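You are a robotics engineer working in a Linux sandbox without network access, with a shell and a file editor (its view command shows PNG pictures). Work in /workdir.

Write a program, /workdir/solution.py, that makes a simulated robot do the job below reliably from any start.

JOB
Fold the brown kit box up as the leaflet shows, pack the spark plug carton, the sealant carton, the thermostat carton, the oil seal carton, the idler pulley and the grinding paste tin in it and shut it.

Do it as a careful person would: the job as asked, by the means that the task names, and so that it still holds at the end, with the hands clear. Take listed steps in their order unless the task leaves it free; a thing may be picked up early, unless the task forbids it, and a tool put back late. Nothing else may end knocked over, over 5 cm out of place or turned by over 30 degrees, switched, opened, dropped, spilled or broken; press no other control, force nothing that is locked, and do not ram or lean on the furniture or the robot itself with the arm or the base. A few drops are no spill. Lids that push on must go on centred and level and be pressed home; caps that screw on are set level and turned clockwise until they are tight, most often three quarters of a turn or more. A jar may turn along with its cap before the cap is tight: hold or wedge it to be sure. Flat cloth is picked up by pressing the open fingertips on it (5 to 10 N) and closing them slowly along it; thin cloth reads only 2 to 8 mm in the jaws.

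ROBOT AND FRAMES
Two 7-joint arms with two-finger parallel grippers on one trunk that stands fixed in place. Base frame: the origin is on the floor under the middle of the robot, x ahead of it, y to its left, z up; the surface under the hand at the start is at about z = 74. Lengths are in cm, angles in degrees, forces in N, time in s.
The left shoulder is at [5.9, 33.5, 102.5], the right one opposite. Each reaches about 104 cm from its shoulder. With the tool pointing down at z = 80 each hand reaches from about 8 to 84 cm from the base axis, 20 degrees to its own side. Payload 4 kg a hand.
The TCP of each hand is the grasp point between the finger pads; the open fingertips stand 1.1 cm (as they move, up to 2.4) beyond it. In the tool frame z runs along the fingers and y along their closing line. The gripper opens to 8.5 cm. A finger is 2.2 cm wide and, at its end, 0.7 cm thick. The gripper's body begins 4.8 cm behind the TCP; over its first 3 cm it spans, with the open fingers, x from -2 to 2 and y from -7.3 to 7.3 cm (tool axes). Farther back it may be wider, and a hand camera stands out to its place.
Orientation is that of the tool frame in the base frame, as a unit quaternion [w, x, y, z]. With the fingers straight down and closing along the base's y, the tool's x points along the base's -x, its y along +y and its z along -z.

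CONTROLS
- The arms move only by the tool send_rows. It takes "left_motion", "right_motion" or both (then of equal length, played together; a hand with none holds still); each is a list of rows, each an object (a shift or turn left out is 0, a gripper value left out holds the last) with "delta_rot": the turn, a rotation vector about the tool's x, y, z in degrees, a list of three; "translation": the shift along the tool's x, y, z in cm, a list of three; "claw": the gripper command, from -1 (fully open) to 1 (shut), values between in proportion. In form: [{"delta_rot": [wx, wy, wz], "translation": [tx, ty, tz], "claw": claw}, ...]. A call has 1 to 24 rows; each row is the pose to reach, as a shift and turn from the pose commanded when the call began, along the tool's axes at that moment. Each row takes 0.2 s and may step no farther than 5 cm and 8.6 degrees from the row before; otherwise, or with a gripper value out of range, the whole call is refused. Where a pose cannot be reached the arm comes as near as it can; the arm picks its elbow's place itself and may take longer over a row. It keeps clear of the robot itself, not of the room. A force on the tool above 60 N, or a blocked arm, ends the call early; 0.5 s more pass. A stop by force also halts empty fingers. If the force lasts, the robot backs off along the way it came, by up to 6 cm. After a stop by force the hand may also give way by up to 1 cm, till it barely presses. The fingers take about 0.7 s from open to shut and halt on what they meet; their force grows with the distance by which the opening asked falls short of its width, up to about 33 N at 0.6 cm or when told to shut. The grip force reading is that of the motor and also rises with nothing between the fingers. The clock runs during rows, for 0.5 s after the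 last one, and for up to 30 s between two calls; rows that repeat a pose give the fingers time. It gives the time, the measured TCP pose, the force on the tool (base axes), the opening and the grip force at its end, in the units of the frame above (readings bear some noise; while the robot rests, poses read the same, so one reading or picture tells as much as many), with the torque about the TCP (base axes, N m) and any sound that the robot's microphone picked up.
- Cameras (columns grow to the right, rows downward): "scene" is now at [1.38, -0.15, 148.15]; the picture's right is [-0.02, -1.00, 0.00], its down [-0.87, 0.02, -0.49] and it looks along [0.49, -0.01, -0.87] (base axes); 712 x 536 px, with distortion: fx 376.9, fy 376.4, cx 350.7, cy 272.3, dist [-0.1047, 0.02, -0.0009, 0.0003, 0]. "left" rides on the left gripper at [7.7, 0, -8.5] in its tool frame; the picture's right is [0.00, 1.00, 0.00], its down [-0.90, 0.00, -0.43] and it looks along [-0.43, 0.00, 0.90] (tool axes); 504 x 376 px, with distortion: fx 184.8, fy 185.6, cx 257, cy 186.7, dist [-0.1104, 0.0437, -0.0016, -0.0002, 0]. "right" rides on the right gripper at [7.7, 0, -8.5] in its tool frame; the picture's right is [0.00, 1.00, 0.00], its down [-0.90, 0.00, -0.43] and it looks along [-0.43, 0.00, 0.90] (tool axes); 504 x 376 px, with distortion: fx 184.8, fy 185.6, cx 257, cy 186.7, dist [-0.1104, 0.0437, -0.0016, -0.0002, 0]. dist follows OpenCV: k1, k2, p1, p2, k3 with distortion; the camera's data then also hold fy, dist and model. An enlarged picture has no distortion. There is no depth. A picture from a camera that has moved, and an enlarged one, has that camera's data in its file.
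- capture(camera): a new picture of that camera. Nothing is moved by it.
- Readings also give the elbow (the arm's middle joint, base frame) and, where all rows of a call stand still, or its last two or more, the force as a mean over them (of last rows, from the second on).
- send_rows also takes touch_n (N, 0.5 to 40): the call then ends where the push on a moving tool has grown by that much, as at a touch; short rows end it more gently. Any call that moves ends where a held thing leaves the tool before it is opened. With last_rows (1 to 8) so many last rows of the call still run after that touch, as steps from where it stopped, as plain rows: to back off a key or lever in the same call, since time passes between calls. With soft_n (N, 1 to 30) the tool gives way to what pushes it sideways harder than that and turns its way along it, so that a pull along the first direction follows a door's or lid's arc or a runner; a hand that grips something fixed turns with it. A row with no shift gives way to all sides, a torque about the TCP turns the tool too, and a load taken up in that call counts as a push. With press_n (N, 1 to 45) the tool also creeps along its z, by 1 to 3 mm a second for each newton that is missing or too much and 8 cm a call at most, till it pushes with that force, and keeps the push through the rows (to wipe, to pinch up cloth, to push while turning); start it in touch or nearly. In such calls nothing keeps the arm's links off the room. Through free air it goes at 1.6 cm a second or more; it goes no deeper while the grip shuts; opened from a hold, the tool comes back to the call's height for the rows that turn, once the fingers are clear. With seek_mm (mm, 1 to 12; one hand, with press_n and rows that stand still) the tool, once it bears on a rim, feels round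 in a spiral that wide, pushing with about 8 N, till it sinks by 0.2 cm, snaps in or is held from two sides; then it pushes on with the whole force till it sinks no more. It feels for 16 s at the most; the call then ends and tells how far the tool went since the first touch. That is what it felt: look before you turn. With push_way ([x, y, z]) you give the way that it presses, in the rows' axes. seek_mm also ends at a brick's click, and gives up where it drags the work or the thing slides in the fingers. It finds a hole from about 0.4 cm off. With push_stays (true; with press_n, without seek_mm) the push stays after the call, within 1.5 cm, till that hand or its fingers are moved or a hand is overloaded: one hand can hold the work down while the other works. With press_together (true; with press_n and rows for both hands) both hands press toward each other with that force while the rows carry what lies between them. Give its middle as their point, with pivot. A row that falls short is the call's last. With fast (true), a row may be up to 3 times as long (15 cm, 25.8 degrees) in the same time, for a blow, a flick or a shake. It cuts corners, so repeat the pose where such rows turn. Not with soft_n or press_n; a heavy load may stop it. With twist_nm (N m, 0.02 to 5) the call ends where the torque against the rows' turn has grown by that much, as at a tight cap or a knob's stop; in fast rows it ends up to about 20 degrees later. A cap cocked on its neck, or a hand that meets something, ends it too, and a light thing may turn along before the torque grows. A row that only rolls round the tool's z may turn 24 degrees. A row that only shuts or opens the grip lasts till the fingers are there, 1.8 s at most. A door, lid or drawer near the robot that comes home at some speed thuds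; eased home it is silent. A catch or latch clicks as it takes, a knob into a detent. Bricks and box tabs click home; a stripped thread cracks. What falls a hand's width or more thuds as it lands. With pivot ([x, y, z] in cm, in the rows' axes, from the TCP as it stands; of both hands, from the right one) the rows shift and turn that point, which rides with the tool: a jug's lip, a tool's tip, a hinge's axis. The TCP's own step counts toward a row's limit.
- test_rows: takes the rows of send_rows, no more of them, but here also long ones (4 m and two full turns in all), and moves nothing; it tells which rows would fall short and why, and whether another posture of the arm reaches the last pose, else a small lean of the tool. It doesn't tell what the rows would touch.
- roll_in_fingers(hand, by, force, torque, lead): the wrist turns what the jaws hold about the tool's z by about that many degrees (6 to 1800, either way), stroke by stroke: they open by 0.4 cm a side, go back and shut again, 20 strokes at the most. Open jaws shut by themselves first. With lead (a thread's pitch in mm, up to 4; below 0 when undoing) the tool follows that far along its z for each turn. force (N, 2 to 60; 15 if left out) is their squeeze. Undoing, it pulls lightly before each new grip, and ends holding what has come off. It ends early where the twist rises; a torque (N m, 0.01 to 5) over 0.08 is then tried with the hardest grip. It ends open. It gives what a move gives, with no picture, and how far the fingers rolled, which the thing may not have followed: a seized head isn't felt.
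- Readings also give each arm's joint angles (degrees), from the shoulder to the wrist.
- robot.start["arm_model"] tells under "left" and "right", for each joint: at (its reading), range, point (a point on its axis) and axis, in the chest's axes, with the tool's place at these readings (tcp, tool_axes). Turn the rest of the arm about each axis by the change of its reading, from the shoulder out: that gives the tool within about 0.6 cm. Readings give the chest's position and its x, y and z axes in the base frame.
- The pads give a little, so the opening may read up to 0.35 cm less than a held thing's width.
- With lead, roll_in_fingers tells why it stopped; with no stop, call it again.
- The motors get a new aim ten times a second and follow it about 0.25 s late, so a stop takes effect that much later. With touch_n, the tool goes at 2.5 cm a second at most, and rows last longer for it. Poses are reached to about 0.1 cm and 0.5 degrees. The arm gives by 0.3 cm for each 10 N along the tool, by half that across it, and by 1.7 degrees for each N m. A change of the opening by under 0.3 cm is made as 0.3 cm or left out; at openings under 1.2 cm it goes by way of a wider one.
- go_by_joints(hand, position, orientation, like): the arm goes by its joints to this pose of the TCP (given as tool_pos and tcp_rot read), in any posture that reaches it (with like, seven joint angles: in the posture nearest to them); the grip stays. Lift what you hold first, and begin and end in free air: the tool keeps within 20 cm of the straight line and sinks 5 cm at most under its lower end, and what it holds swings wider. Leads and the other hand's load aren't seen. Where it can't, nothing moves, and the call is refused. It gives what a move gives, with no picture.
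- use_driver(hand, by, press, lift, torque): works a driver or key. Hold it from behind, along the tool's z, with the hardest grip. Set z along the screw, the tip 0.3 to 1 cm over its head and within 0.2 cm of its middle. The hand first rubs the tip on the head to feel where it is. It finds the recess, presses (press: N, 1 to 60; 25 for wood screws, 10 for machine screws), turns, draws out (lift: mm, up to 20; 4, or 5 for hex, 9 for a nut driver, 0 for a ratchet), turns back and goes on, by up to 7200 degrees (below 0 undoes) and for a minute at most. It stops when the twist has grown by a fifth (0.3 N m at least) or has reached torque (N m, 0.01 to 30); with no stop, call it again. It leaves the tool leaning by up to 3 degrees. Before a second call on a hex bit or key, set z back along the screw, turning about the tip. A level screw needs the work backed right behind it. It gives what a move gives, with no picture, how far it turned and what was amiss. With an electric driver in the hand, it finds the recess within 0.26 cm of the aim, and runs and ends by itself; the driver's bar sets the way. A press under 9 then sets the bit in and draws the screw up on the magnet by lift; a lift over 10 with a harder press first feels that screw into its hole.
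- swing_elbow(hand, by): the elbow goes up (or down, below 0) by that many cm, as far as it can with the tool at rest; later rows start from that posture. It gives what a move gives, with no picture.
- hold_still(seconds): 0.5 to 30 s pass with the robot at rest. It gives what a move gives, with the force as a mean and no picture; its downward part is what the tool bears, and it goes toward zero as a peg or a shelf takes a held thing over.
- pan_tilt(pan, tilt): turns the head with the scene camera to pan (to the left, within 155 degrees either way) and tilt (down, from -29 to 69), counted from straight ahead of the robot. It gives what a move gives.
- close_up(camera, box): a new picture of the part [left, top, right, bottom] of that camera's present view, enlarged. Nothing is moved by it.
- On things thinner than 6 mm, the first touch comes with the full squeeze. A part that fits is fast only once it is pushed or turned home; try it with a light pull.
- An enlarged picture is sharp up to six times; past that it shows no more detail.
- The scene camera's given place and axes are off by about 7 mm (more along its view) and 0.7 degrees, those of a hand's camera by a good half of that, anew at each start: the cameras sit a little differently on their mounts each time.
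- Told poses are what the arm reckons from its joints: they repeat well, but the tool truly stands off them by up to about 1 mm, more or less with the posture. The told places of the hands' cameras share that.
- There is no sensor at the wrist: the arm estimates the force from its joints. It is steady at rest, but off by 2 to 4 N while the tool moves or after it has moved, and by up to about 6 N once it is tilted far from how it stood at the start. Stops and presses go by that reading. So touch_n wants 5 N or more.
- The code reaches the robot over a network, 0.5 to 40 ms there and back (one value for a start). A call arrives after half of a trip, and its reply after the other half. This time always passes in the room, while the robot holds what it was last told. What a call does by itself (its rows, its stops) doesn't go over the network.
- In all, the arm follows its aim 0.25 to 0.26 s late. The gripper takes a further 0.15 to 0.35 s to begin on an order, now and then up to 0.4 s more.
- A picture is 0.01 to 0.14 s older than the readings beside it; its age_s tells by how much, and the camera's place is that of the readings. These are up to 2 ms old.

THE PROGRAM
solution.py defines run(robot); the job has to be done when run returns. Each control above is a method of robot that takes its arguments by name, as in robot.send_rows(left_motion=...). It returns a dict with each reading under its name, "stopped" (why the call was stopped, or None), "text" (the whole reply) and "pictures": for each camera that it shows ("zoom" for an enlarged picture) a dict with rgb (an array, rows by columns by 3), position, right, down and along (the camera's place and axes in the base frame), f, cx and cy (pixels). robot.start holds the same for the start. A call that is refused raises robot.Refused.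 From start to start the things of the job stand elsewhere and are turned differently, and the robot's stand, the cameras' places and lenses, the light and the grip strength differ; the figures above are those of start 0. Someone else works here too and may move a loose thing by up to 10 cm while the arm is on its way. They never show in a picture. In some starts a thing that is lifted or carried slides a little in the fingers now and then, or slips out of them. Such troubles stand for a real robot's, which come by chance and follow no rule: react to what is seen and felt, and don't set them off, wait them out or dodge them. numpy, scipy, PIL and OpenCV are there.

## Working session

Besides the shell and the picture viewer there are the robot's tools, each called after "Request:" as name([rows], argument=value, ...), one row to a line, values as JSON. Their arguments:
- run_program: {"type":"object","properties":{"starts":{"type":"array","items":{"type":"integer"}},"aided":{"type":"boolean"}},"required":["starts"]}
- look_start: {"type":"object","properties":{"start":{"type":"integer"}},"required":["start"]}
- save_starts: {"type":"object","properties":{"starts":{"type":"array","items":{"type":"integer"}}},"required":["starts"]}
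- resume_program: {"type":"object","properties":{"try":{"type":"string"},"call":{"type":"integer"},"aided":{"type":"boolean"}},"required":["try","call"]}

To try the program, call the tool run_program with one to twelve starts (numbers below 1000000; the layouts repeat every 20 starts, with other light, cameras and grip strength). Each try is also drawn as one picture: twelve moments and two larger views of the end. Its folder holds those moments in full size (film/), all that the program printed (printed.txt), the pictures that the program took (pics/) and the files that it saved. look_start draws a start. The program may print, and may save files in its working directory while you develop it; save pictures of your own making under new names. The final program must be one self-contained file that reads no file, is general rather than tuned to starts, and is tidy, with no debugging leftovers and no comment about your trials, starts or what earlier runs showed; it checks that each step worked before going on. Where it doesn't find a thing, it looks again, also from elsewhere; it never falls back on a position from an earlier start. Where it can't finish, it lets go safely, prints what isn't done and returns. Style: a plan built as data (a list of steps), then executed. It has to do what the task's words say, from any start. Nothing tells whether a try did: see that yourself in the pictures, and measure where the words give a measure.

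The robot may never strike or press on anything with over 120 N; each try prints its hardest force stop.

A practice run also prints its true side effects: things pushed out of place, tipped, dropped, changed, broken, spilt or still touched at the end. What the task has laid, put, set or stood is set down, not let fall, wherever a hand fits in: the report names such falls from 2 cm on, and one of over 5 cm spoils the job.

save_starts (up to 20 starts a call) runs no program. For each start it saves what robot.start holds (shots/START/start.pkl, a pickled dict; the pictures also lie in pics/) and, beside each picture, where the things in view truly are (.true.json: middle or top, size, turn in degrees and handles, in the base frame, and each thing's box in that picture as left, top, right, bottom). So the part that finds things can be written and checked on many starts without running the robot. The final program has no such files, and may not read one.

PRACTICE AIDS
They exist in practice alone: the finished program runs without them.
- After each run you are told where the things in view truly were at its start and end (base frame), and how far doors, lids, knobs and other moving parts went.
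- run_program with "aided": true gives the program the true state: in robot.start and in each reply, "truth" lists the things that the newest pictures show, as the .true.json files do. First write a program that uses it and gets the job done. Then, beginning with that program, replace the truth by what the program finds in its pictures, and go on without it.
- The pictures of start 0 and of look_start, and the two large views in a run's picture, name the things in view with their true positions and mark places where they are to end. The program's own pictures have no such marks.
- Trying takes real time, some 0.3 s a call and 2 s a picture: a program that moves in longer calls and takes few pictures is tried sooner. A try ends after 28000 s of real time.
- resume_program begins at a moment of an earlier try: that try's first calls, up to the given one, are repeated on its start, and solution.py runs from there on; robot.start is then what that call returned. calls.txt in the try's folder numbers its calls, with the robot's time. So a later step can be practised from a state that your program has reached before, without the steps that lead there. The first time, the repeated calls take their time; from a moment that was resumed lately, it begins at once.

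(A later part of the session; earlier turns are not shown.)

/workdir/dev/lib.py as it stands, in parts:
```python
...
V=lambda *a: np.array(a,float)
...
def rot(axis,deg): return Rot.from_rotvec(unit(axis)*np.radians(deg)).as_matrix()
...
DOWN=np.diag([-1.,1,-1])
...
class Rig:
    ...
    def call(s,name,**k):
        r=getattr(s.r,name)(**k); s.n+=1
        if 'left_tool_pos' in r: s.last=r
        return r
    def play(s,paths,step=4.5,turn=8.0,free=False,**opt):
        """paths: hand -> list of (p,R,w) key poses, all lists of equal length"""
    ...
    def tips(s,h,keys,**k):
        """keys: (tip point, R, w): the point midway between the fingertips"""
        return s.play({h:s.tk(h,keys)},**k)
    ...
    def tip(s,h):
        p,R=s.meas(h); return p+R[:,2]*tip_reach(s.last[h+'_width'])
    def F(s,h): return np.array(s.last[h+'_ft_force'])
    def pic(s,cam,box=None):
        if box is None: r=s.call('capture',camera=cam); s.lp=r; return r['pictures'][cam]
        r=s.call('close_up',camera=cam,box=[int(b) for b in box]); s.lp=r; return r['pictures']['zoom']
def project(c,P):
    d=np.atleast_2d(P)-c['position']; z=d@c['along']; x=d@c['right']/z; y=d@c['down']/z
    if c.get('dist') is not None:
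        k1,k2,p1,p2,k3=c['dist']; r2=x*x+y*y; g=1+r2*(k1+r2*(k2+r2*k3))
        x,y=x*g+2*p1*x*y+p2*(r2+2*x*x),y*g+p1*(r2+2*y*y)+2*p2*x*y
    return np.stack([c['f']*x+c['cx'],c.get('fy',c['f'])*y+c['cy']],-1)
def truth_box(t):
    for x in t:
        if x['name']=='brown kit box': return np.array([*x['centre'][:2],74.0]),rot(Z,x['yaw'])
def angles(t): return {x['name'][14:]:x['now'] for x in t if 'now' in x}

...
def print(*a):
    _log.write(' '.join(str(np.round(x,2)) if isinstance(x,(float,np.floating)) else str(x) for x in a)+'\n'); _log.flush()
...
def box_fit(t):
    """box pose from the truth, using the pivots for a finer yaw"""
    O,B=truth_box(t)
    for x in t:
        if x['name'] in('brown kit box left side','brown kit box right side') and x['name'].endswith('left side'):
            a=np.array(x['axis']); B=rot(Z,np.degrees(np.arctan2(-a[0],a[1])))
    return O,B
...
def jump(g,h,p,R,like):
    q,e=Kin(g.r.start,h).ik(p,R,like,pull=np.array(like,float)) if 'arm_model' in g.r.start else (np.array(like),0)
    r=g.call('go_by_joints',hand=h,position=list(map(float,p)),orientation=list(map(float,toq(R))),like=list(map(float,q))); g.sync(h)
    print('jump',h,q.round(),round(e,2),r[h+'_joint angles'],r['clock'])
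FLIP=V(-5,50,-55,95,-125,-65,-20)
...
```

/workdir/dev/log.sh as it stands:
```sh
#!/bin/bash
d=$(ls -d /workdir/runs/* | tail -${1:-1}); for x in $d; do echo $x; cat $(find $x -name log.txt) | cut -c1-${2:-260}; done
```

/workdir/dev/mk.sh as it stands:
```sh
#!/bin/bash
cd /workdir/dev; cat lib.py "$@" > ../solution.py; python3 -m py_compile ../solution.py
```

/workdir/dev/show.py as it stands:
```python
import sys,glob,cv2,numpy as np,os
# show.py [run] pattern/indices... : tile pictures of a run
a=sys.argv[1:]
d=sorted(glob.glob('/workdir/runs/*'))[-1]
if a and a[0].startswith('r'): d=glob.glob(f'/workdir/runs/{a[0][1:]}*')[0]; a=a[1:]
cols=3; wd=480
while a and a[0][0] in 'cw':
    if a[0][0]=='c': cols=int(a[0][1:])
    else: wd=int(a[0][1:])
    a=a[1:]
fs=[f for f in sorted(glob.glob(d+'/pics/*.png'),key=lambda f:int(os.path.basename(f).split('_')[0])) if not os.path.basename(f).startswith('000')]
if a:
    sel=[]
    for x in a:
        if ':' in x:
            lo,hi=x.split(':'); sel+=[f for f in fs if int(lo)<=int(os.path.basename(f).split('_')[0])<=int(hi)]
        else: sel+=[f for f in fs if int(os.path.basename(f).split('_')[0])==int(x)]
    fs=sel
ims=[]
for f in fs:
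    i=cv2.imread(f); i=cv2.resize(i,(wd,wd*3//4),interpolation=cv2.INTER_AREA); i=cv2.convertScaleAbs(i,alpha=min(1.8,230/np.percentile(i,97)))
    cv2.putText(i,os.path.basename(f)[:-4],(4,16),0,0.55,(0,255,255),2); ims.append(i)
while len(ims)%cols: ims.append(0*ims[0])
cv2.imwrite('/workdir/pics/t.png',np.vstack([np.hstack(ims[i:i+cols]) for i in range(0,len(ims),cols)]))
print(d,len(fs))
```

Request:
run_program(starts=[8], aided=true)

```text
start 8: the program ran to its end; ended at 124 s after 37 calls; force stops 0; side effects: kit box is still touched; picture: runs/012_start8/film.png
truly, at the start (base frame, cm): brown kit box middle [57.3, -7.8, 74.1], turned -12.0 degrees; spark plug carton middle [50.3, 32.0, 75.2], turned -80.0 degrees; brown kit box inside top [57.3, -7.6, 74.3], turned -12.0 degrees; sealant carton middle [82.1, 26.1, 75.1], turned 116.0 degrees; thermostat carton middle [42.3, -30.4, 75.4], turned -28.0 degrees; oil seal carton middle [47.0, -42.9, 74.9], turned 136.0 degrees; idler pulley middle [72.9, -37.5, 75.2], turned 147.0 degrees; grinding paste tin middle [60.2, 37.0, 75.2], turned -136.0 degrees; brown kit box inner wall middle [53.8, -24.1, 74.1], turned to -0.0 degrees (shut 90.0, open 0.0); brown kit box wall top middle [54.4, -21.3, 74.1], turned to -0.0 degrees (shut 90.0, open 0.0); brown kit box front wall middle [55.0, -18.4, 74.1], turned to -0.0 degrees (shut 90.0, open 0.0); brown kit box right front ear middle [68.1, -21.1, 74.1], turned to -0.0 degrees (shut 90.0, open 0.0); brown kit box left lid wing middle [49.8, 15.8, 74.1], turned to 0.0 degrees (shut 90.0, open 0.0); brown kit box left front ear middle [42.0, -15.5, 74.1], turned to -0.0 degrees (shut 90.0, open 0.0); brown kit box lid middle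 [61.7, 12.9, 74.1], turned to 0.0 degrees (shut 90.0, open 0.0); brown kit box lid flap middle [63.8, 22.5, 74.1], turned to 0.0 degrees (shut 90.0, open 0.0)
truly, at the end (base frame, cm): brown kit box middle [58.0, -8.0, 74.1], turned -12.0 degrees; spark plug carton middle [50.3, 32.0, 75.2], turned -80.0 degrees; brown kit box inside top [58.1, -7.8, 74.3], turned -12.0 degrees; sealant carton middle [82.1, 26.1, 75.1], turned 116.0 degrees; thermostat carton middle [42.3, -30.4, 75.4], turned -28.0 degrees; oil seal carton middle [47.0, -42.9, 74.9], turned 136.0 degrees; idler pulley middle [72.9, -37.5, 75.2], turned 147.0 degrees; grinding paste tin middle [60.2, 37.0, 75.2], turned -136.0 degrees; brown kit box left side middle [45.0, -5.2, 74.3], turned to 3.9 degrees (shut 90.0, open 0.0); brown kit box back wall middle [60.3, 2.6, 74.1], turned to 0.1 degrees (shut 90.0, open 0.0); brown kit box left front ear middle [42.8, -15.7, 74.3], turned to -0.0 degrees (shut 90.0, open 0.0); brown kit box left back ear middle [47.3, 5.4, 74.3], turned to 0.1 degrees (shut 90.0, open 0.0); brown kit box front wall middle [55.8, -18.5, 74.2], turned to 0.1 degrees (shut 90.0, open 0.0); brown kit box right side middle [71.1, -10.7, 74.2], turned to 0.0 degrees (shut 90.0, open 0.0); brown kit box wall top middle [55.1, -21.5, 74.2], turned to -0.0 degrees (shut 90.0, open 0.0); brown kit box right back ear middle [73.3, -0.2, 74.2], turned to 0.2 degrees (shut 90.0, open 0.0)
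truly, parts that move: brown kit box inner wall turns from 90 (shut) to 0 (open) degrees: -0 at the start, -0 to -0 on the way, -0 at the end; brown kit box wall top turns from 90 (shut) to 0 (open) degrees: -0 at the start, -0 to -0 on the way, -0 at the end; brown kit box front wall turns from 90 (shut) to 0 (open) degrees: -0 at the start, -0 to 0.1 on the way, 0.1 at the end; brown kit box right front ear turns from 90 (shut) to 0 (open) degrees: -0 at the start, -0 to -0 on the way, -0 at the end; brown kit box left lid wing turns from 90 (shut) to 0 (open) degrees: 0 at the start, 0 to 0 on the way, 0 at the end; brown kit box left front ear turns from 90 (shut) to 0 (open) degrees: -0 at the start, -0 to -0 on the way, -0 at the end; brown kit box lid turns from 90 (shut) to 0 (open) degrees: 0 at the start, 0 to 0 on the way, 0 at the end; brown kit box lid flap turns from 90 (shut) to 0 (open) degrees: 0 at the start, 0 to 0 on the way, 0 at the end
```

```bash
cd /workdir; dev/log.sh; python3 dev/show.py c3 w400
```

```text
/workdir/runs/012_start8
jump left [ -25.   67.  -91.   65. -137.  -85.   59.] 0.0 [-24.6, 66.4, -90.1, 64.9, -137.1, -84.4, 59.0] 11.7
jump right [ -36.   44.  -89.   99. -136.  -83.   18.] 0.0 [-35.8, 42.1, -87.4, 99.1, -137.4, -81.4, 19.5] 22.5
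7 in  box [57.4, -7.7, 74.1] -12.0 0 l[0.4 0.3 0.3] r[-5.2 -3.7 19.1]
8 up left side=21.8 box [57.5, -7.7, 74.1] -13.0 0 l[0.1 0.3 0.4] r[-8.8 -0.8 21. ]
9 rest left side=4.5 box [57.9, -7.9, 74.2] -12.0 0 l[0.5 0.1 0.3] r[ 0.3 -0.2 -1.4]
13 hold left side=4.5 box [57.9, -7.9, 74.1] -12.0 0 l[-4.2  3.5 21.1] r[-1.4 -0.5  1.3]
15 arc 12 left side=3.9 box [57.9, -7.9, 74.1] -12.0 0 l[-3.7  3.5 21.2] r[-0.9 -1.7  0.7]
16 arc 20 left side=3.7 box [57.9, -7.9, 74.1] -12.0 0 l[-3.9  3.1 20.8] r[-1.  -2.2 -0.3]
17 arc 35 left side=3.8 box [57.9, -7.9, 74.1] -12.0 0 l[-3.7  3.3 20.9] r[-2.2 -2.1  0.2]
18 arc 60 left side=3.8 box [57.9, -7.9, 74.1] -12.0 0 l[-3.5  3.3 20.9] r[-0.6 -1.1  0.6]
20 rest left side=3.8 box [57.9, -7.9, 74.1] -12.0 0 l[-3.6  3.5 21.4] r[-0.5 -0.2  0.2]
21 push 90 left side=3.8 box [57.9, -7.9, 74.1] -12.0 0 l[-3.7  3.1 20.9] r[-1.   0.2  0.7]
23 rest left side=3.8 box [57.9, -7.9, 74.1] -12.0 0 l[-3.3  3.  20.8] r[ 0.9 -0.1 -0.4]
24 later left side=3.8 box [58.0, -7.9, 74.1] -12.0 0 l[-3.2  2.8 20.9] r[ 1.1  0.  -0.3]
25 push 110 left side=3.8 box [58.0, -7.9, 74.1] -12.0 0 l[-3.1  2.5 20.8] r[-1.7 -0.3  1. ]
26 held left side=3.8 box [58.0, -7.9, 74.1] -12.0 0 l[-2.8  2.6 20.4] r[-2.   0.   1.3]
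28 rest left side=3.8 box [58.0, -7.9, 74.1] -12.0 0 l[-2.6  2.1 20.4] r[ 0.  -1.3 -0.2]
29 later left side=3.8 box [58.0, -7.9, 74.1] -12.0 0 l[-2.7  2.  20.4] r[-0.2 -1.3  0.1]
30 push 130 left side=3.8 box [58.0, -7.9, 74.1] -12.0 0 l[-2.5  2.1 20.5] r[-1.6 -0.2  1.2]
32 rest left side=3.8 box [58.0, -7.9, 74.1] -12.0 0 l[-2.5  2.3 20.6] r[ 1.  -0.9 -0.6]
33 later left side=3.8 box [58.0, -7.9, 74.1] -12.0 0 l[-2.4  1.9 20.2] r[ 1.1 -1.1 -0.4]
34 push 145 left side=3.8 box [58.0, -7.9, 74.1] -12.0 0 l[-2.2  2.  20.3] r[-1.2  1.1  0.6]
36 rest left side=3.8 box [58.0, -7.9, 74.1] -12.0 0 l[-1.9  1.5 19.9] r[-0.6  0.4 -1.1]
37 later left side=3.9 box [58.0, -8.0, 74.1] -12.0 0 l[-2.   1.7 20.3] r[-0.6  0.2 -1.1]
/workdir/runs/012_start8 5
```

```bash
cd /workdir/dev; cat > e5.py <<'EOF'
def run(robot):
    g=Rig(robot); sc=robot.start['pictures']['scene']
    O,B=truth_box(robot.start['truth']); W=lambda *a:O+B@V(*a)
    def zoom(P,r):
        u,v=project(sc,P)[0]; p=g.pic('scene',[u-r*1.33,v-r,u+r*1.33,v+r]); return p
    RR=B@rot(Z,90)@DOWN; RL=B@rot(X,-22)@rot(Z,-90)@DOWN
    jump(g,'left',W(-2,22,25),RL,FLIP);jump(g,'right',W(-10,-18,25),RR,FLIP)
    def rep(tag):
        print(g.n,tag,angles(g.last['truth']).get('left side'),truth_box(g.last['truth'])[0],'FL',B.T@g.F('left'),'F',B.T@g.F('right'),'w',g.last['right_width'],g.last['right_grip_force'],'tip',B.T@(g.tip('right')-O))
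    g.tips('left',[(W(4,0.4,8),RL,0),(W(4,0.4,2),RL,0)],free=True); g.tips('left',[(W(4,0.4,1.5),RL,0)],free=True)
    g.tips('left',[(W(4,0.4,-1.0),RL,0)],step=0.5); rep('hold')
    mode=MODE[int(round(O[0]*10))]
    if mode=='pad': w=8.4; R=B@rot(Y,-0)@rot(Z,90)@DOWN; R=B@rot(Y,2.0)@rot(Z,90)@DOWN; off=V(4.2,0,-0.15)*[1,1,-1]; R=B@rot(Y,-2.0)@rot(Z,90)@DOWN
    if mode=='back': w=0; R=RR; off=V(-0.66,0,0)
    if mode=='side': w=0; R=B@DOWN; off=V(-1.1,0,0)
    P=lambda x,z: W(*(V(x,0,z)+off))
    g.tips('right',[(P(-17,8),R,w),(P(-17,2),R,w)],free=True); g.tips('right',[(P(-16.6,1),R,w)],free=True)
    g.tips('right',[(P(-16.6,-0.15),R,w)],step=0.4); rep(mode+' down')
    pre=1.0
    g.tips('right',[(P(-16+pre,-0.1),R,w)],step=0.3); rep('in')
    def arc(a,pre): a=np.radians(a); return P(-10.65-(5.35-pre)*np.cos(a),(5.35-pre*0.5)*np.sin(a)-0.1)
    for a0,a1 in ((0,8),(8,20),(20,35),(35,60),(60,90)):
        g.tips('right',[(arc(a,pre),R,w) for a in np.linspace(a0,a1,5)]); rep(f'arc {a1}')
    zoom(W(-11,0,3),50)
    def push(a,r=4.0):
        a=np.radians(a); return P(-10.65-r*np.cos(a)-0.15*np.sin(a),0.15+r*np.sin(a)-0.15*np.cos(a))
    g.tips('right',[(P(-15,3.5),R,w)],step=1); rep('rest')
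    prev=70
    for a in (90,110,130,145):
        g.tips('right',[(push(b),R,w) for b in np.arange(prev,a+1,5)]); rep(f'push {a}')
        if a==110: g.call('hold_still',seconds=10); rep('held')
        zoom(W(-11,0,3),50)
        g.tips('right',[(push(b),R,w) for b in np.arange(a,a-46,-5)]+[(push(a-45)-B@X,R,w)]); rep('rest'); prev=a-40
        if a==90: g.call('hold_still',seconds=10); rep('later')
MODE={573:'pad',542:'back',556:'side'}
EOF
./mk.sh e5.py
```

```text
(no output)
```

Request:
run_program(starts=[8,13], aided=true)

```text
start 8: the program ran to its end; ended at 87 s after 30 calls; force stops 0; side effects: kit box is still touched; picture: runs/013_start8/film.png
truly, at the start (base frame, cm): brown kit box middle [57.3, -7.8, 74.1], turned -12.0 degrees; spark plug carton middle [50.3, 32.0, 75.2], turned -80.0 degrees; brown kit box inside top [57.3, -7.6, 74.3], turned -12.0 degrees; sealant carton middle [82.1, 26.1, 75.1], turned 116.0 degrees; thermostat carton middle [42.3, -30.4, 75.4], turned -28.0 degrees; oil seal carton middle [47.0, -42.9, 74.9], turned 136.0 degrees; idler pulley middle [72.9, -37.5, 75.2], turned 147.0 degrees; grinding paste tin middle [60.2, 37.0, 75.2], turned -136.0 degrees; brown kit box inner wall middle [53.8, -24.1, 74.1], turned to -0.0 degrees (shut 90.0, open 0.0); brown kit box wall top middle [54.4, -21.3, 74.1], turned to -0.0 degrees (shut 90.0, open 0.0); brown kit box front wall middle [55.0, -18.4, 74.1], turned to -0.0 degrees (shut 90.0, open 0.0); brown kit box right front ear middle [68.1, -21.1, 74.1], turned to -0.0 degrees (shut 90.0, open 0.0); brown kit box left lid wing middle [49.8, 15.8, 74.1], turned to 0.0 degrees (shut 90.0, open 0.0); brown kit box left front ear middle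 [42.0, -15.5, 74.1], turned to -0.0 degrees (shut 90.0, open 0.0); brown kit box lid middle [61.7, 12.9, 74.1], turned to 0.0 degrees (shut 90.0, open 0.0); brown kit box lid flap middle [63.8, 22.5, 74.1], turned to 0.0 degrees (shut 90.0, open 0.0)
truly, at the end (base frame, cm): brown kit box middle [58.0, -8.0, 74.1], turned -12.0 degrees; spark plug carton middle [50.3, 32.0, 75.2], turned -80.0 degrees; brown kit box inside top [58.1, -7.8, 74.3], turned -12.0 degrees; sealant carton middle [82.1, 26.1, 75.1], turned 116.0 degrees; thermostat carton middle [42.3, -30.4, 75.4], turned -28.0 degrees; oil seal carton middle [47.0, -42.9, 74.9], turned 136.0 degrees; idler pulley middle [72.9, -37.5, 75.2], turned 147.0 degrees; grinding paste tin middle [60.2, 37.0, 75.2], turned -136.0 degrees; brown kit box left side middle [45.0, -5.2, 74.2], turned to 1.3 degrees (shut 90.0, open 0.0); brown kit box right side middle [71.1, -10.7, 74.2], turned to 0.1 degrees (shut 90.0, open 0.0); brown kit box back wall middle [60.3, 2.6, 74.1], turned to 0.0 degrees (shut 90.0, open 0.0); brown kit box front wall middle [55.8, -18.5, 74.2], turned to 0.1 degrees (shut 90.0, open 0.0); brown kit box left back ear middle [47.2, 5.3, 74.2], turned to 0.0 degrees (shut 90.0, open 0.0); brown kit box left front ear middle [42.8, -15.7, 74.2], turned to -0.0 degrees (shut 90.0, open 0.0); brown kit box right back ear middle [73.3, -0.2, 74.2], turned to 0.1 degrees (shut 90.0, open 0.0); brown kit box right front ear middle [68.8, -21.2, 74.2], turned to 0.0 degrees (shut 90.0, open 0.0)
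truly, parts that move: brown kit box inner wall turns from 90 (shut) to 0 (open) degrees: -0 at the start, -0 to -0 on the way, -0 at the end; brown kit box wall top turns from 90 (shut) to 0 (open) degrees: -0 at the start, -0 to -0 on the way, -0 at the end; brown kit box front wall turns from 90 (shut) to 0 (open) degrees: -0 at the start, -0 to 0.2 on the way, 0.1 at the end; brown kit box right front ear turns from 90 (shut) to 0 (open) degrees: -0 at the start, -0 to -0 on the way, 0 at the end; brown kit box left lid wing turns from 90 (shut) to 0 (open) degrees: 0 at the start, 0 to 0 on the way, 0 at the end; brown kit box left front ear turns from 90 (shut) to 0 (open) degrees: -0 at the start, -0 to -0 on the way, -0 at the end; brown kit box lid turns from 90 (shut) to 0 (open) degrees: 0 at the start, 0 to 0 on the way, 0 at the end; brown kit box lid flap turns from 90 (shut) to 0 (open) degrees: 0 at the start, 0 to 0 on the way, 0 at the end

start 13: the program ran to its end; ended at 88 s after 30 calls; force stops 0; side effects: kit box is still touched; picture: runs/013_start13/film.png
truly, at the start (base frame, cm): brown kit box middle [54.2, -9.8, 74.1], turned -16.0 degrees; spark plug carton middle [33.9, 20.4, 75.2], turned 150.0 degrees; brown kit box inside top [54.3, -9.6, 74.3], turned -16.0 degrees; sealant carton middle [70.5, 26.9, 75.1], turned -173.0 degrees; thermostat carton middle [46.5, -51.8, 75.4], turned -62.0 degrees; oil seal carton middle [46.7, -33.0, 74.9], turned -148.0 degrees; idler pulley middle [60.9, -54.7, 75.2], turned -82.0 degrees; grinding paste tin middle [47.0, 29.8, 75.2], turned 78.0 degrees; brown kit box inner wall middle [49.7, -25.9, 74.1], turned to -0.0 degrees (shut 90.0, open 0.0); brown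 kit box wall top middle [50.5, -23.1, 74.1], turned to -0.0 degrees (shut 90.0, open 0.0); brown kit box left lid wing middle [48.2, 14.2, 74.1], turned to 0.0 degrees (shut 90.0, open 0.0); brown kit box front wall middle [51.3, -20.2, 74.1], turned to -0.0 degrees (shut 90.0, open 0.0); brown kit box lid middle [59.9, 10.6, 74.1], turned to 0.0 degrees (shut 90.0, open 0.0); brown kit box lid flap middle [62.6, 20.1, 74.1], turned to 0.0 degrees (shut 90.0, open 0.0); brown kit box left back ear middle [44.3, 4.2, 74.1], turned to 0.0 degrees (shut 90.0, open 0.0); brown kit box right front ear middle [64.1, -23.7, 74.1], turned to -0.0 degrees (shut 90.0, open 0.0)
truly, at the end (base frame, cm): brown kit box middle [54.6, -10.0, 74.1], turned -16.0 degrees; spark plug carton middle [33.9, 20.4, 75.2], turned 150.0 degrees; brown kit box inside top [54.6, -9.8, 74.3], turned -16.0 degrees; sealant carton middle [70.5, 26.9, 75.1], turned -173.0 degrees; thermostat carton middle [46.5, -51.8, 75.4], turned -62.0 degrees; oil seal carton middle [46.7, -33.0, 74.9], turned -148.0 degrees; idler pulley middle [60.9, -54.7, 75.2], turned -82.0 degrees; grinding paste tin middle [47.0, 29.8, 75.2], turned 78.0 degrees; brown kit box left side middle [41.7, -6.4, 74.2], turned to 0.0 degrees (shut 90.0, open 0.0); brown kit box right side middle [67.4, -13.5, 74.2], turned to 0.1 degrees (shut 90.0, open 0.0); brown kit box back wall middle [57.5, 0.5, 74.1], turned to 0.0 degrees (shut 90.0, open 0.0); brown kit box left back ear middle [44.7, 4.0, 74.2], turned to 0.1 degrees (shut 90.0, open 0.0); brown kit box left front ear middle [38.9, -16.7, 74.2], turned to -0.0 degrees (shut 90.0, open 0.0); brown kit box front wall middle [51.7, -20.4, 74.1], turned to 0.0 degrees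 (shut 90.0, open 0.0); brown kit box right back ear middle [70.3, -3.2, 74.2], turned to 0.1 degrees (shut 90.0, open 0.0); brown kit box right front ear middle [64.5, -23.9, 74.2], turned to -0.0 degrees (shut 90.0, open 0.0)
truly, parts that move: brown kit box inner wall turns from 90 (shut) to 0 (open) degrees: -0 at the start, -0 to -0 on the way, -0 at the end; brown kit box wall top turns from 90 (shut) to 0 (open) degrees: -0 at the start, -0 to -0 on the way, -0 at the end; brown kit box left lid wing turns from 90 (shut) to 0 (open) degrees: 0 at the start, 0 to 0 on the way, 0 at the end; brown kit box front wall turns from 90 (shut) to 0 (open) degrees: -0 at the start, -0 to -0 on the way, 0 at the end; brown kit box lid turns from 90 (shut) to 0 (open) degrees: 0 at the start, 0 to 0 on the way, 0 at the end; brown kit box lid flap turns from 90 (shut) to 0 (open) degrees: 0 at the start, 0 to 0 on the way, 0 at the end; brown kit box left back ear turns from 90 (shut) to 0 (open) degrees: 0 at the start, 0 to 0.1 on the way, 0.1 at the end; brown kit box right front ear turns from 90 (shut) to 0 (open) degrees: -0 at the start, -0 to -0 on the way, -0 at the end
```

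```bash
cd /workdir; dev/log.sh 2; python3 dev/show.py c3 w400
```

```text
/workdir/runs/013_start13
jump left [ -19.   63.  -87.   65. -135.  -87.   58.] 0.0 [-18.7, 61.8, -85.4, 64.9, -136.2, -86.3, 58.2] 12.1
jump right [ -41.   43.  -96.  106. -137.  -82.   10.] 0.0 [-41.4, 41.7, -94.7, 106.0, -138.0, -81.4, 11.2] 24.6
5 hold 0.0 [54.2 -9.8 74. ] FL [-7.6   4.37 23.1 ] F [-0.22 -0.69 -1.  ] w 8.51 0.0 tip [-10.04 -18.    23.9 ]
8 back down 0.0 [54.2 -9.8 74. ] FL [-7.17  3.98 23.  ] F [ 0.13 -1.52  4.2 ] w 0.0 23.3 tip [-17.25   0.03  -0.05]
9 in 0.0 [54.5 -9.9 74. ] FL [-2.27  2.47 22.6 ] F [-9.25  0.68  4.8 ] w 0.0 23.3 tip [-16.19   0.03  -0.07]
10 arc 8 4.8 [54.5 -9.9 74. ] FL [-0.52  1.1  22.2 ] F [-6.52 -0.1  -0.2 ] w 0.0 23.3 tip [-16.07  -0.03   0.38]
11 arc 20 15.0 [54.6 -9.9 74. ] FL [-0.06  0.92 22.1 ] F [-7.66 -1.57 -2.7 ] w 0.0 22.8 tip [-15.87  -0.     1.31]
12 arc 35 0.0 [54.6 -9.9 74. ] FL [-0.18  0.99 22.2 ] F [1.28 0.26 0.1 ] w 0.0 22.6 tip [-14.93   0.01   2.61]
13 arc 60 0.0 [54.6 -9.9 74. ] FL [-0.08  1.02 22.1 ] F [ 1.11  1.57 -0.8 ] w 0.0 23.4 tip [-13.49   0.08   4.04]
14 arc 90 0.0 [54.6 -9.9 74. ] FL [ 0.01  1.04 22.1 ] F [-0.55  0.47  0.2 ] w 0.0 23.8 tip [-11.38  -0.     4.69]
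16 rest 0.0 [54.6 -9.9 74. ] FL [ 0.01  1.04 22.2 ] F [ 1.31 -1.29 -0.5 ] w 0.0 23.3 tip [-15.68   0.04   3.45]
17 push 90 0.0 [ 54.6 -10.   74. ] FL [-0.18  0.99 22.2 ] F [-0.52 -1.09 -0.2 ] w 0.0 23.2 tip [-11.47   0.06   4.07]
19 rest 0.0 [ 54.6 -10.   74. ] FL [-0.08  1.02 22.1 ] F [ 0.84 -1.84  2.1 ] w 0.0 22.7 tip [-15.25   0.06   2.82]
20 later 0.0 [ 54.6 -10.   74. ] FL [-0.15  0.89 22.2 ] F [ 0.94 -1.81  2.2 ] w 0.0 23.3 tip [-15.24   0.06   2.82]
21 push 110 0.0 [ 54.6 -10.   74. ] FL [-0.18  0.99 22.2 ] F [-1.69 -1.    0.6 ] w 0.0 23.5 tip [-10.08   0.04   3.9 ]
22 held 0.0 [ 54.6 -10.   74. ] FL [-0.15  0.89 22.2 ] F [-1.66 -1.1   0.7 ] w 0.0 23.2 tip [-10.1    0.05   3.91]
24 rest 0.0 [ 54.6 -10.   74. ] FL [-0.15  0.89 22.1 ] F [0.92 0.06 0.4 ] w 0.0 23.4 tip [-14.14   0.04   3.68]
25 push 130 0.0 [ 54.6 -10.   74. ] FL [-0.03  0.82 22.1 ] F [-0.6  -1.53  1.6 ] w 0.0 23.0 tip [-8.83  0.05  3.26]
27 rest 0.0 [ 54.6 -10.   74. ] FL [-0.03  0.82 22.1 ] F [0.41 0.74 0.3 ] w 0.0 22.3 tip [-12.8    0.05   4.13]
28 push 145 0.0 [ 54.6 -10.   74. ] FL [-0.06  0.92 22.1 ] F [ 1.33 -0.66  0.5 ] w 0.0 22.7 tip [-8.19  0.1   2.48]
30 rest 0.0 [ 54.6 -10.   74. ] FL [-0.06  0.92 22.2 ] F [1.56 1.8  1.1 ] w 0.0 23.4 tip [-11.8    0.06   4.14]
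/workdir/runs/013_start8
jump left [ -21.   62.  -86.   64. -135.  -87.   57.] 0.0 [-20.7, 62.1, -85.3, 63.9, -135.5, -86.4, 57.1] 11.5
jump right [ -36.   44.  -89.   99. -136.  -83.   18.] 0.0 [-35.8, 42.4, -87.8, 99.1, -137.1, -81.6, 19.3] 22.3
5 hold 0.0 [57.3 -7.8 74. ] FL [-6.37  4.47 22.  ] F [ 0.42 -0.52 -0.9 ] w 8.51 0.0 tip [-10.06 -17.99  23.92]
8 pad down 0.0 [57.3 -7.8 74. ] FL [-6.33  4.28 22.  ] F [-0.28 -1.08  4.2 ] w 8.51 0.9 tip [-12.41   0.06   0.16]
9 in 0.3 [57.6 -7.9 74. ] FL [-0.98  1.73 20.2 ] F [-11.04  -1.43   4.3 ] w 8.51 6.0 tip [-11.34   0.13   0.19]
  stopped 10 stopped in row 5 (right hand): the held thing left the tool; the commanded pose is now the measured one
10 arc 8 1.3 [58. -8. 74.] FL [-0.23 -0.36  0.8 ] F [-0.41 -0.5  -0.5 ] w 8.48 0.0 tip [-11.42   0.04   0.54]
11 arc 20 1.3 [58. -8. 74.] FL [-0.01 -0.92  1.  ] F [-0.49 -1.54 -1.3 ] w 8.48 0.1 tip [-10.65   0.02   1.68]
12 arc 35 1.3 [58. -8. 74.] FL [-0.09 -0.53  1.  ] F [-0.74 -0.36 -0.6 ] w 8.48 0.1 tip [-10.06   0.05   2.8 ]
13 arc 60 1.3 [58. -8. 74.] FL [-0.22 -0.87  0.9 ] F [-0.61 -1.46 -1.4 ] w 8.48 0.0 tip [-8.71  0.11  4.22]
14 arc 90 1.3 [58. -8. 74.] FL [-0.11 -0.43  1.1 ] F [-0.78 -1.6  -0.1 ] w 8.48 0.0 tip [-6.52 -0.01  4.89]
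16 rest 1.3 [58. -8. 74.] FL [ 0.09 -0.9   0.7 ] F [ 0.82 -0.95  0.7 ] w 8.48 0.0 tip [-10.84   0.05   3.66]
17 push 90 1.3 [58. -8. 74.] FL [-0.13 -0.84  0.9 ] F [-1.42 -1.02 -0.4 ] w 8.48 0.0 tip [-6.67  0.02  4.25]
19 rest 1.3 [58. -8. 74.] FL [ 0.26 -0.76  0.9 ] F [ 0.67 -1.7   0.3 ] w 8.48 0.0 tip [-10.44   0.03   2.96]
20 later 1.3 [58. -8. 74.] FL [ 0.24 -0.66  1.  ] F [ 0.65 -1.6   0.4 ] w 8.48 0.0 tip [-10.44   0.03   2.97]
21 push 110 1.3 [58. -8. 74.] FL [ 0.26 -0.76  1.2 ] F [-1.68 -0.77 -0.1 ] w 8.48 0.0 tip [-5.34 -0.03  4.06]
22 held 1.3 [58. -8. 74.] FL [ 0.15 -0.68  0.9 ] F [-1.58 -0.74  0.1 ] w 8.48 0.1 tip [-5.26  0.02  4.07]
24 rest 1.3 [58. -8. 74.] FL [ 0.36 -0.74  1.1 ] F [ 1.54 -1.   -0.8 ] w 8.48 0.2 tip [-9.3  -0.01  3.86]
25 push 130 1.3 [58. -8. 74.] FL [ 0.46 -0.72  1.1 ] F [-1.22 -1.49 -1.3 ] w 8.48 0.0 tip [-4.06  0.07  3.45]
27 rest 1.3 [58. -8. 74.] FL [ 0.34 -0.64  1.  ] F [ 0.65 -1.6  -0.3 ] w 8.48 0.1 tip [-7.97  0.05  4.18]
28 push 145 1.3 [58. -8. 74.] FL [ 4.48 -0.38  0.8 ] F [-5.55 -1.28  2.  ] w 8.48 0.5 tip [-3.47  0.13  2.67]
30 rest 1.3 [58. -8. 74.] FL [ 0.56 -0.7   0.5 ] F [0.82 0.48 1.4 ] w 8.48 0.0 tip [-7.    0.04  4.18]
/workdir/runs/013_start8 5
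```

```bash
cd /workdir/dev; cat > e6.py <<'EOF'
def run(robot):
    g=Rig(robot); sc=robot.start['pictures']['scene']
    O,B=truth_box(robot.start['truth']); W=lambda *a:O+B@V(*a)
    def zoom(P,r):
        u,v=project(sc,P)[0]; p=g.pic('scene',[u-r*1.33,v-r,u+r*1.33,v+r]); return p
    RR=B@rot(Z,90)@DOWN; RL=B@rot(X,-22)@rot(Z,-90)@DOWN
    jump(g,'left',W(-2,22,25),RL,FLIP);jump(g,'right',W(-10,-18,25),RR,FLIP)
    def rep(tag):
        print(g.n,tag,angles(g.last['truth']).get('left side'),truth_box(g.last['truth'])[0][:2],'F',B.T@g.F('right'),'w',g.last['right_width'],g.last['right_grip_force'],'tip',B.T@(g.tip('right')-O))
    h='right'; w0,w1,w2,dz=8.0,6.4,4.7,1.5
    u=-B@X; edge=W(-16,0,0)
    R0=RR; ax=np.cross(u,Z); m=edge+u*(0.4-w0/2)
    g.tips(h,[(m+Z*10,R0,w0),(m+Z*1.5,R0,w0),(m+Z*1.5,R0,w0)],free=True);g.tips(h,[(m+Z,R0,w0)],free=True)
    m0=m+Z*(0.15-dz)
    g.tips(h,[(m0,R0,w0)],step=0.4)
    def key(a):
        w=np.interp(a,[0,10,22,40],[w1,5.9,5.0,w2]); act=w+0.55
        piv=edge-u*(act+0.5)+Z*(0.3-dz)
        return (piv+rot(ax,a)@(u*(act/2+0.5)-Z*0.15)+u*0.3,rot(ax,a)@R0,w)
    g.tips(h,[key(0)]*3); rep('in')
    for a0,a1 in ((0,10),(10,20),(20,30),(30,40)):
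        g.tips(h,[key(a) for a in np.linspace(a0,a1,5)[1:]]); rep(f'up {a1}')
    zoom(W(-11,0,3),50)
    p,R=g.cmd[h]
    g.play({h:[(p+Z*1.0,R,7.5)]*4+[(p+Z*6+u*0.5,R,7.5)]}); rep('rest')
    O,B=box_fit(g.last['truth'])
    w=0; R=B@DOWN; off=V(-1.1,0,0)
    P=lambda x,z: W(*(V(x,0,z)+off))
    g.tips('right',[(P(-17,9),R,w),(P(-17,2),R,w)],free=True); g.tips('right',[(P(-16.6,0.3),R,w)],free=True)
    g.tips('left',[(W(4,0.4,8),RL,0),(W(4,0.4,2),RL,0)],free=True); g.tips('left',[(W(4,0.4,1.5),RL,0)],free=True)
    g.tips('left',[(W(4,0.4,-0.8),RL,0)],step=0.5); rep('hold')
    def arc(a): pre=np.interp(a,[15,40,60],[0.8,0.8,0.2]); a=np.radians(a); return P(-10.65-5.35*np.cos(a)+pre,max(0.3,5.35*np.sin(a)-1.3))
    for a0,a1 in ((15,25),(25,35),(35,60)):
        g.tips('right',[(arc(a),R,w) for a in np.linspace(a0,a1,5)]); rep(f'arc {a1}')
    def push(a,r=4.0):
        a=np.radians(a); return P(-10.65-r*np.cos(a)-0.15*np.sin(a),0.15+r*np.sin(a)-0.15*np.cos(a))
    g.tips('right',[(P(-16,3),R,w)],step=1); rep('rest')
    prev=70
    for a in (90,110,130,145):
        g.tips('right',[(push(b),R,w) for b in np.arange(prev,a+1,5)]); rep(f'push {a}')
        if a==110: g.call('hold_still',seconds=10); rep('held')
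        zoom(W(-11,0,3),50)
        g.tips('right',[(push(b),R,w) for b in np.arange(a,a-46,-5)]+[(push(a-45)-B@X,R,w)]); rep('rest'); prev=a-40
        if a==90: g.call('hold_still',seconds=10); rep('later')
EOF
./mk.sh e6.py
```

```text
(no output)
```

Request:
run_program(starts=[8], aided=true)

```text
start 8: the program ran to its end; ended at 95 s after 35 calls; force stops 0; side effects: kit box is still touched; picture: runs/014_start8/film.png
truly, at the start (base frame, cm): brown kit box middle [57.3, -7.8, 74.1], turned -12.0 degrees; spark plug carton middle [50.3, 32.0, 75.2], turned -80.0 degrees; brown kit box inside top [57.3, -7.6, 74.3], turned -12.0 degrees; sealant carton middle [82.1, 26.1, 75.1], turned 116.0 degrees; thermostat carton middle [42.3, -30.4, 75.4], turned -28.0 degrees; oil seal carton middle [47.0, -42.9, 74.9], turned 136.0 degrees; idler pulley middle [72.9, -37.5, 75.2], turned 147.0 degrees; grinding paste tin middle [60.2, 37.0, 75.2], turned -136.0 degrees; brown kit box inner wall middle [53.8, -24.1, 74.1], turned to -0.0 degrees (shut 90.0, open 0.0); brown kit box wall top middle [54.4, -21.3, 74.1], turned to -0.0 degrees (shut 90.0, open 0.0); brown kit box front wall middle [55.0, -18.4, 74.1], turned to -0.0 degrees (shut 90.0, open 0.0); brown kit box right front ear middle [68.1, -21.1, 74.1], turned to -0.0 degrees (shut 90.0, open 0.0); brown kit box left lid wing middle [49.8, 15.8, 74.1], turned to 0.0 degrees (shut 90.0, open 0.0); brown kit box left front ear middle [42.0, -15.5, 74.1], turned to -0.0 degrees (shut 90.0, open 0.0); brown kit box lid middle [61.7, 12.9, 74.1], turned to 0.0 degrees (shut 90.0, open 0.0); brown kit box lid flap middle [63.8, 22.5, 74.1], turned to 0.0 degrees (shut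 90.0, open 0.0)
truly, at the end (base frame, cm): brown kit box middle [58.3, -7.9, 74.1], turned -12.0 degrees; spark plug carton middle [50.3, 32.0, 75.2], turned -80.0 degrees; brown kit box inside top [58.3, -7.8, 74.3], turned -12.0 degrees; sealant carton middle [82.1, 26.1, 75.1], turned 116.0 degrees; thermostat carton middle [42.3, -30.4, 75.4], turned -28.0 degrees; oil seal carton middle [47.0, -42.9, 74.9], turned 136.0 degrees; idler pulley middle [72.9, -37.5, 75.2], turned 147.0 degrees; grinding paste tin middle [60.2, 37.0, 75.2], turned -136.0 degrees; brown kit box left side middle [45.4, -5.3, 75.2], turned to 22.8 degrees (shut 90.0, open 0.0); brown kit box right side middle [71.3, -10.6, 74.2], turned to 0.1 degrees (shut 90.0, open 0.0); brown kit box back wall middle [60.5, 2.7, 74.1], turned to 0.0 degrees (shut 90.0, open 0.0); brown kit box left back ear middle [47.6, 5.2, 75.2], turned to 0.0 degrees (shut 90.0, open 0.0); brown kit box left front ear middle [43.3, -15.8, 75.2], turned to 0.0 degrees (shut 90.0, open 0.0); brown kit box front wall middle [56.1, -18.5, 74.2], turned to 0.0 degrees (shut 90.0, open 0.0); brown kit box right back ear middle [73.5, -0.1, 74.2], turned to 0.1 degrees (shut 90.0, open 0.0); brown kit box right front ear middle [69.1, -21.2, 74.2], turned to -0.0 degrees (shut 90.0, open 0.0)
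truly, parts that move: brown kit box inner wall turns from 90 (shut) to 0 (open) degrees: -0 at the start, -0 to -0 on the way, -0 at the end; brown kit box wall top turns from 90 (shut) to 0 (open) degrees: -0 at the start, -0 to -0 on the way, -0 at the end; brown kit box front wall turns from 90 (shut) to 0 (open) degrees: -0 at the start, -0 to -0 on the way, 0 at the end; brown kit box right front ear turns from 90 (shut) to 0 (open) degrees: -0 at the start, -0 to -0 on the way, -0 at the end; brown kit box left lid wing turns from 90 (shut) to 0 (open) degrees: 0 at the start, 0 to 0 on the way, 0 at the end; brown kit box left front ear turns from 90 (shut) to 0 (open) degrees: -0 at the start, -0 to -0 on the way, 0 at the end; brown kit box lid turns from 90 (shut) to 0 (open) degrees: 0 at the start, 0 to 0 on the way, 0 at the end; brown kit box lid flap turns from 90 (shut) to 0 (open) degrees: 0 at the start, 0 to 0 on the way, 0 at the end
```

```bash
cd /workdir; dev/log.sh; python3 dev/show.py c3 w400
```

```text
/workdir/runs/014_start8
jump left [ -21.   62.  -86.   64. -135.  -87.   57.] 0.0 [-20.7, 62.1, -85.3, 63.9, -135.5, -86.4, 57.1] 11.5
jump right [ -36.   44.  -89.   99. -136.  -83.   18.] 0.0 [-35.8, 42.4, -87.8, 99.1, -137.1, -81.6, 19.3] 22.3
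6 in 0.1 [57.1 -7.7] F [-1.06 -5.13 22.3 ] w 7.07 22.2 tip [-12.56   0.02   0.15]
7 up 10 12.5 [57.1 -7.7] F [-3.7  -5.18 24.2 ] w 6.37 20.2 tip [-12.86   0.08   0.72]
8 up 20 20.3 [57.1 -7.7] F [-4.15 -4.05 22.1 ] w 5.57 14.2 tip [-13.27   0.09   0.98]
9 up 30 29.2 [57.1 -7.7] F [-5.28 -1.63 20.9 ] w 5.5 17.7 tip [-13.2    0.1    1.38]
10 up 40 39.2 [57.1 -7.7] F [-5.44 -2.28 20.8 ] w 5.28 17.8 tip [-13.04   0.08   1.81]
12 rest 15.4 [57.9 -7.8] F [-0.78 -0.68 -1.9 ] w 7.55 0.1 tip [-13.09  -0.05   7.22]
17 hold 15.4 [57.9 -7.8] F [-0.13 -1.86  2.  ] w 0.0 25.5 tip [-17.74   0.01   0.38]
18 arc 25 20.9 [58.2 -7.9] F [-8.05 -3.07  2.4 ] w 0.0 22.8 tip [-16.37  -0.05   0.92]
19 arc 35 31.2 [58.3 -7.9] F [-8.74 -2.7   1.9 ] w 0.0 22.3 tip [-15.92  -0.04   1.78]
20 arc 60 53.0 [58.3 -7.9] F [-5.94 -1.42  0.2 ] w 0.0 22.7 tip [-14.6   -0.03   3.3 ]
21 rest 22.9 [58.3 -7.9] F [ 1.02  1.02 -1.  ] w 0.0 25.1 tip [-17.1   -0.02   3.08]
22 push 90 22.8 [58.3 -7.9] F [-0.96  0.72 -1.3 ] w 0.0 25.1 tip [-11.87  -0.01   4.2 ]
24 rest 22.8 [58.3 -7.9] F [ 0.71 -0.47  0.8 ] w 0.0 25.1 tip [-15.66   0.03   2.96]
25 later 22.8 [58.3 -7.9] F [ 0.9  -0.43  0.7 ] w 0.0 24.7 tip [-15.66   0.02   2.95]
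26 push 110 22.8 [58.3 -7.9] F [-0.98 -0.2   0.9 ] w 0.0 25.8 tip [-10.49  -0.05   3.94]
27 held 22.8 [58.3 -7.9] F [-0.94 -0.4   0.7 ] w 0.0 25.1 tip [-10.52  -0.03   3.97]
29 rest 22.8 [58.3 -7.9] F [ 0.77 -0.25 -0.6 ] w 0.0 25.4 tip [-14.58   0.03   3.78]
30 push 130 22.8 [58.3 -7.9] F [-1.38  0.74  0.8 ] w 0.0 24.8 tip [-9.28 -0.07  3.32]
32 rest 22.8 [58.3 -7.9] F [ 0.32 -0.55  0.5 ] w 0.0 25.7 tip [-13.21  -0.02   4.19]
33 push 145 22.8 [58.3 -7.9] F [-1.04  0.6   0.2 ] w 0.0 24.5 tip [-8.61 -0.04  2.57]
35 rest 22.8 [58.3 -7.9] F [0.1  0.53 0.1 ] w 0.0 25.4 tip [-12.16   0.01   4.16]
/workdir/runs/014_start8 5
```

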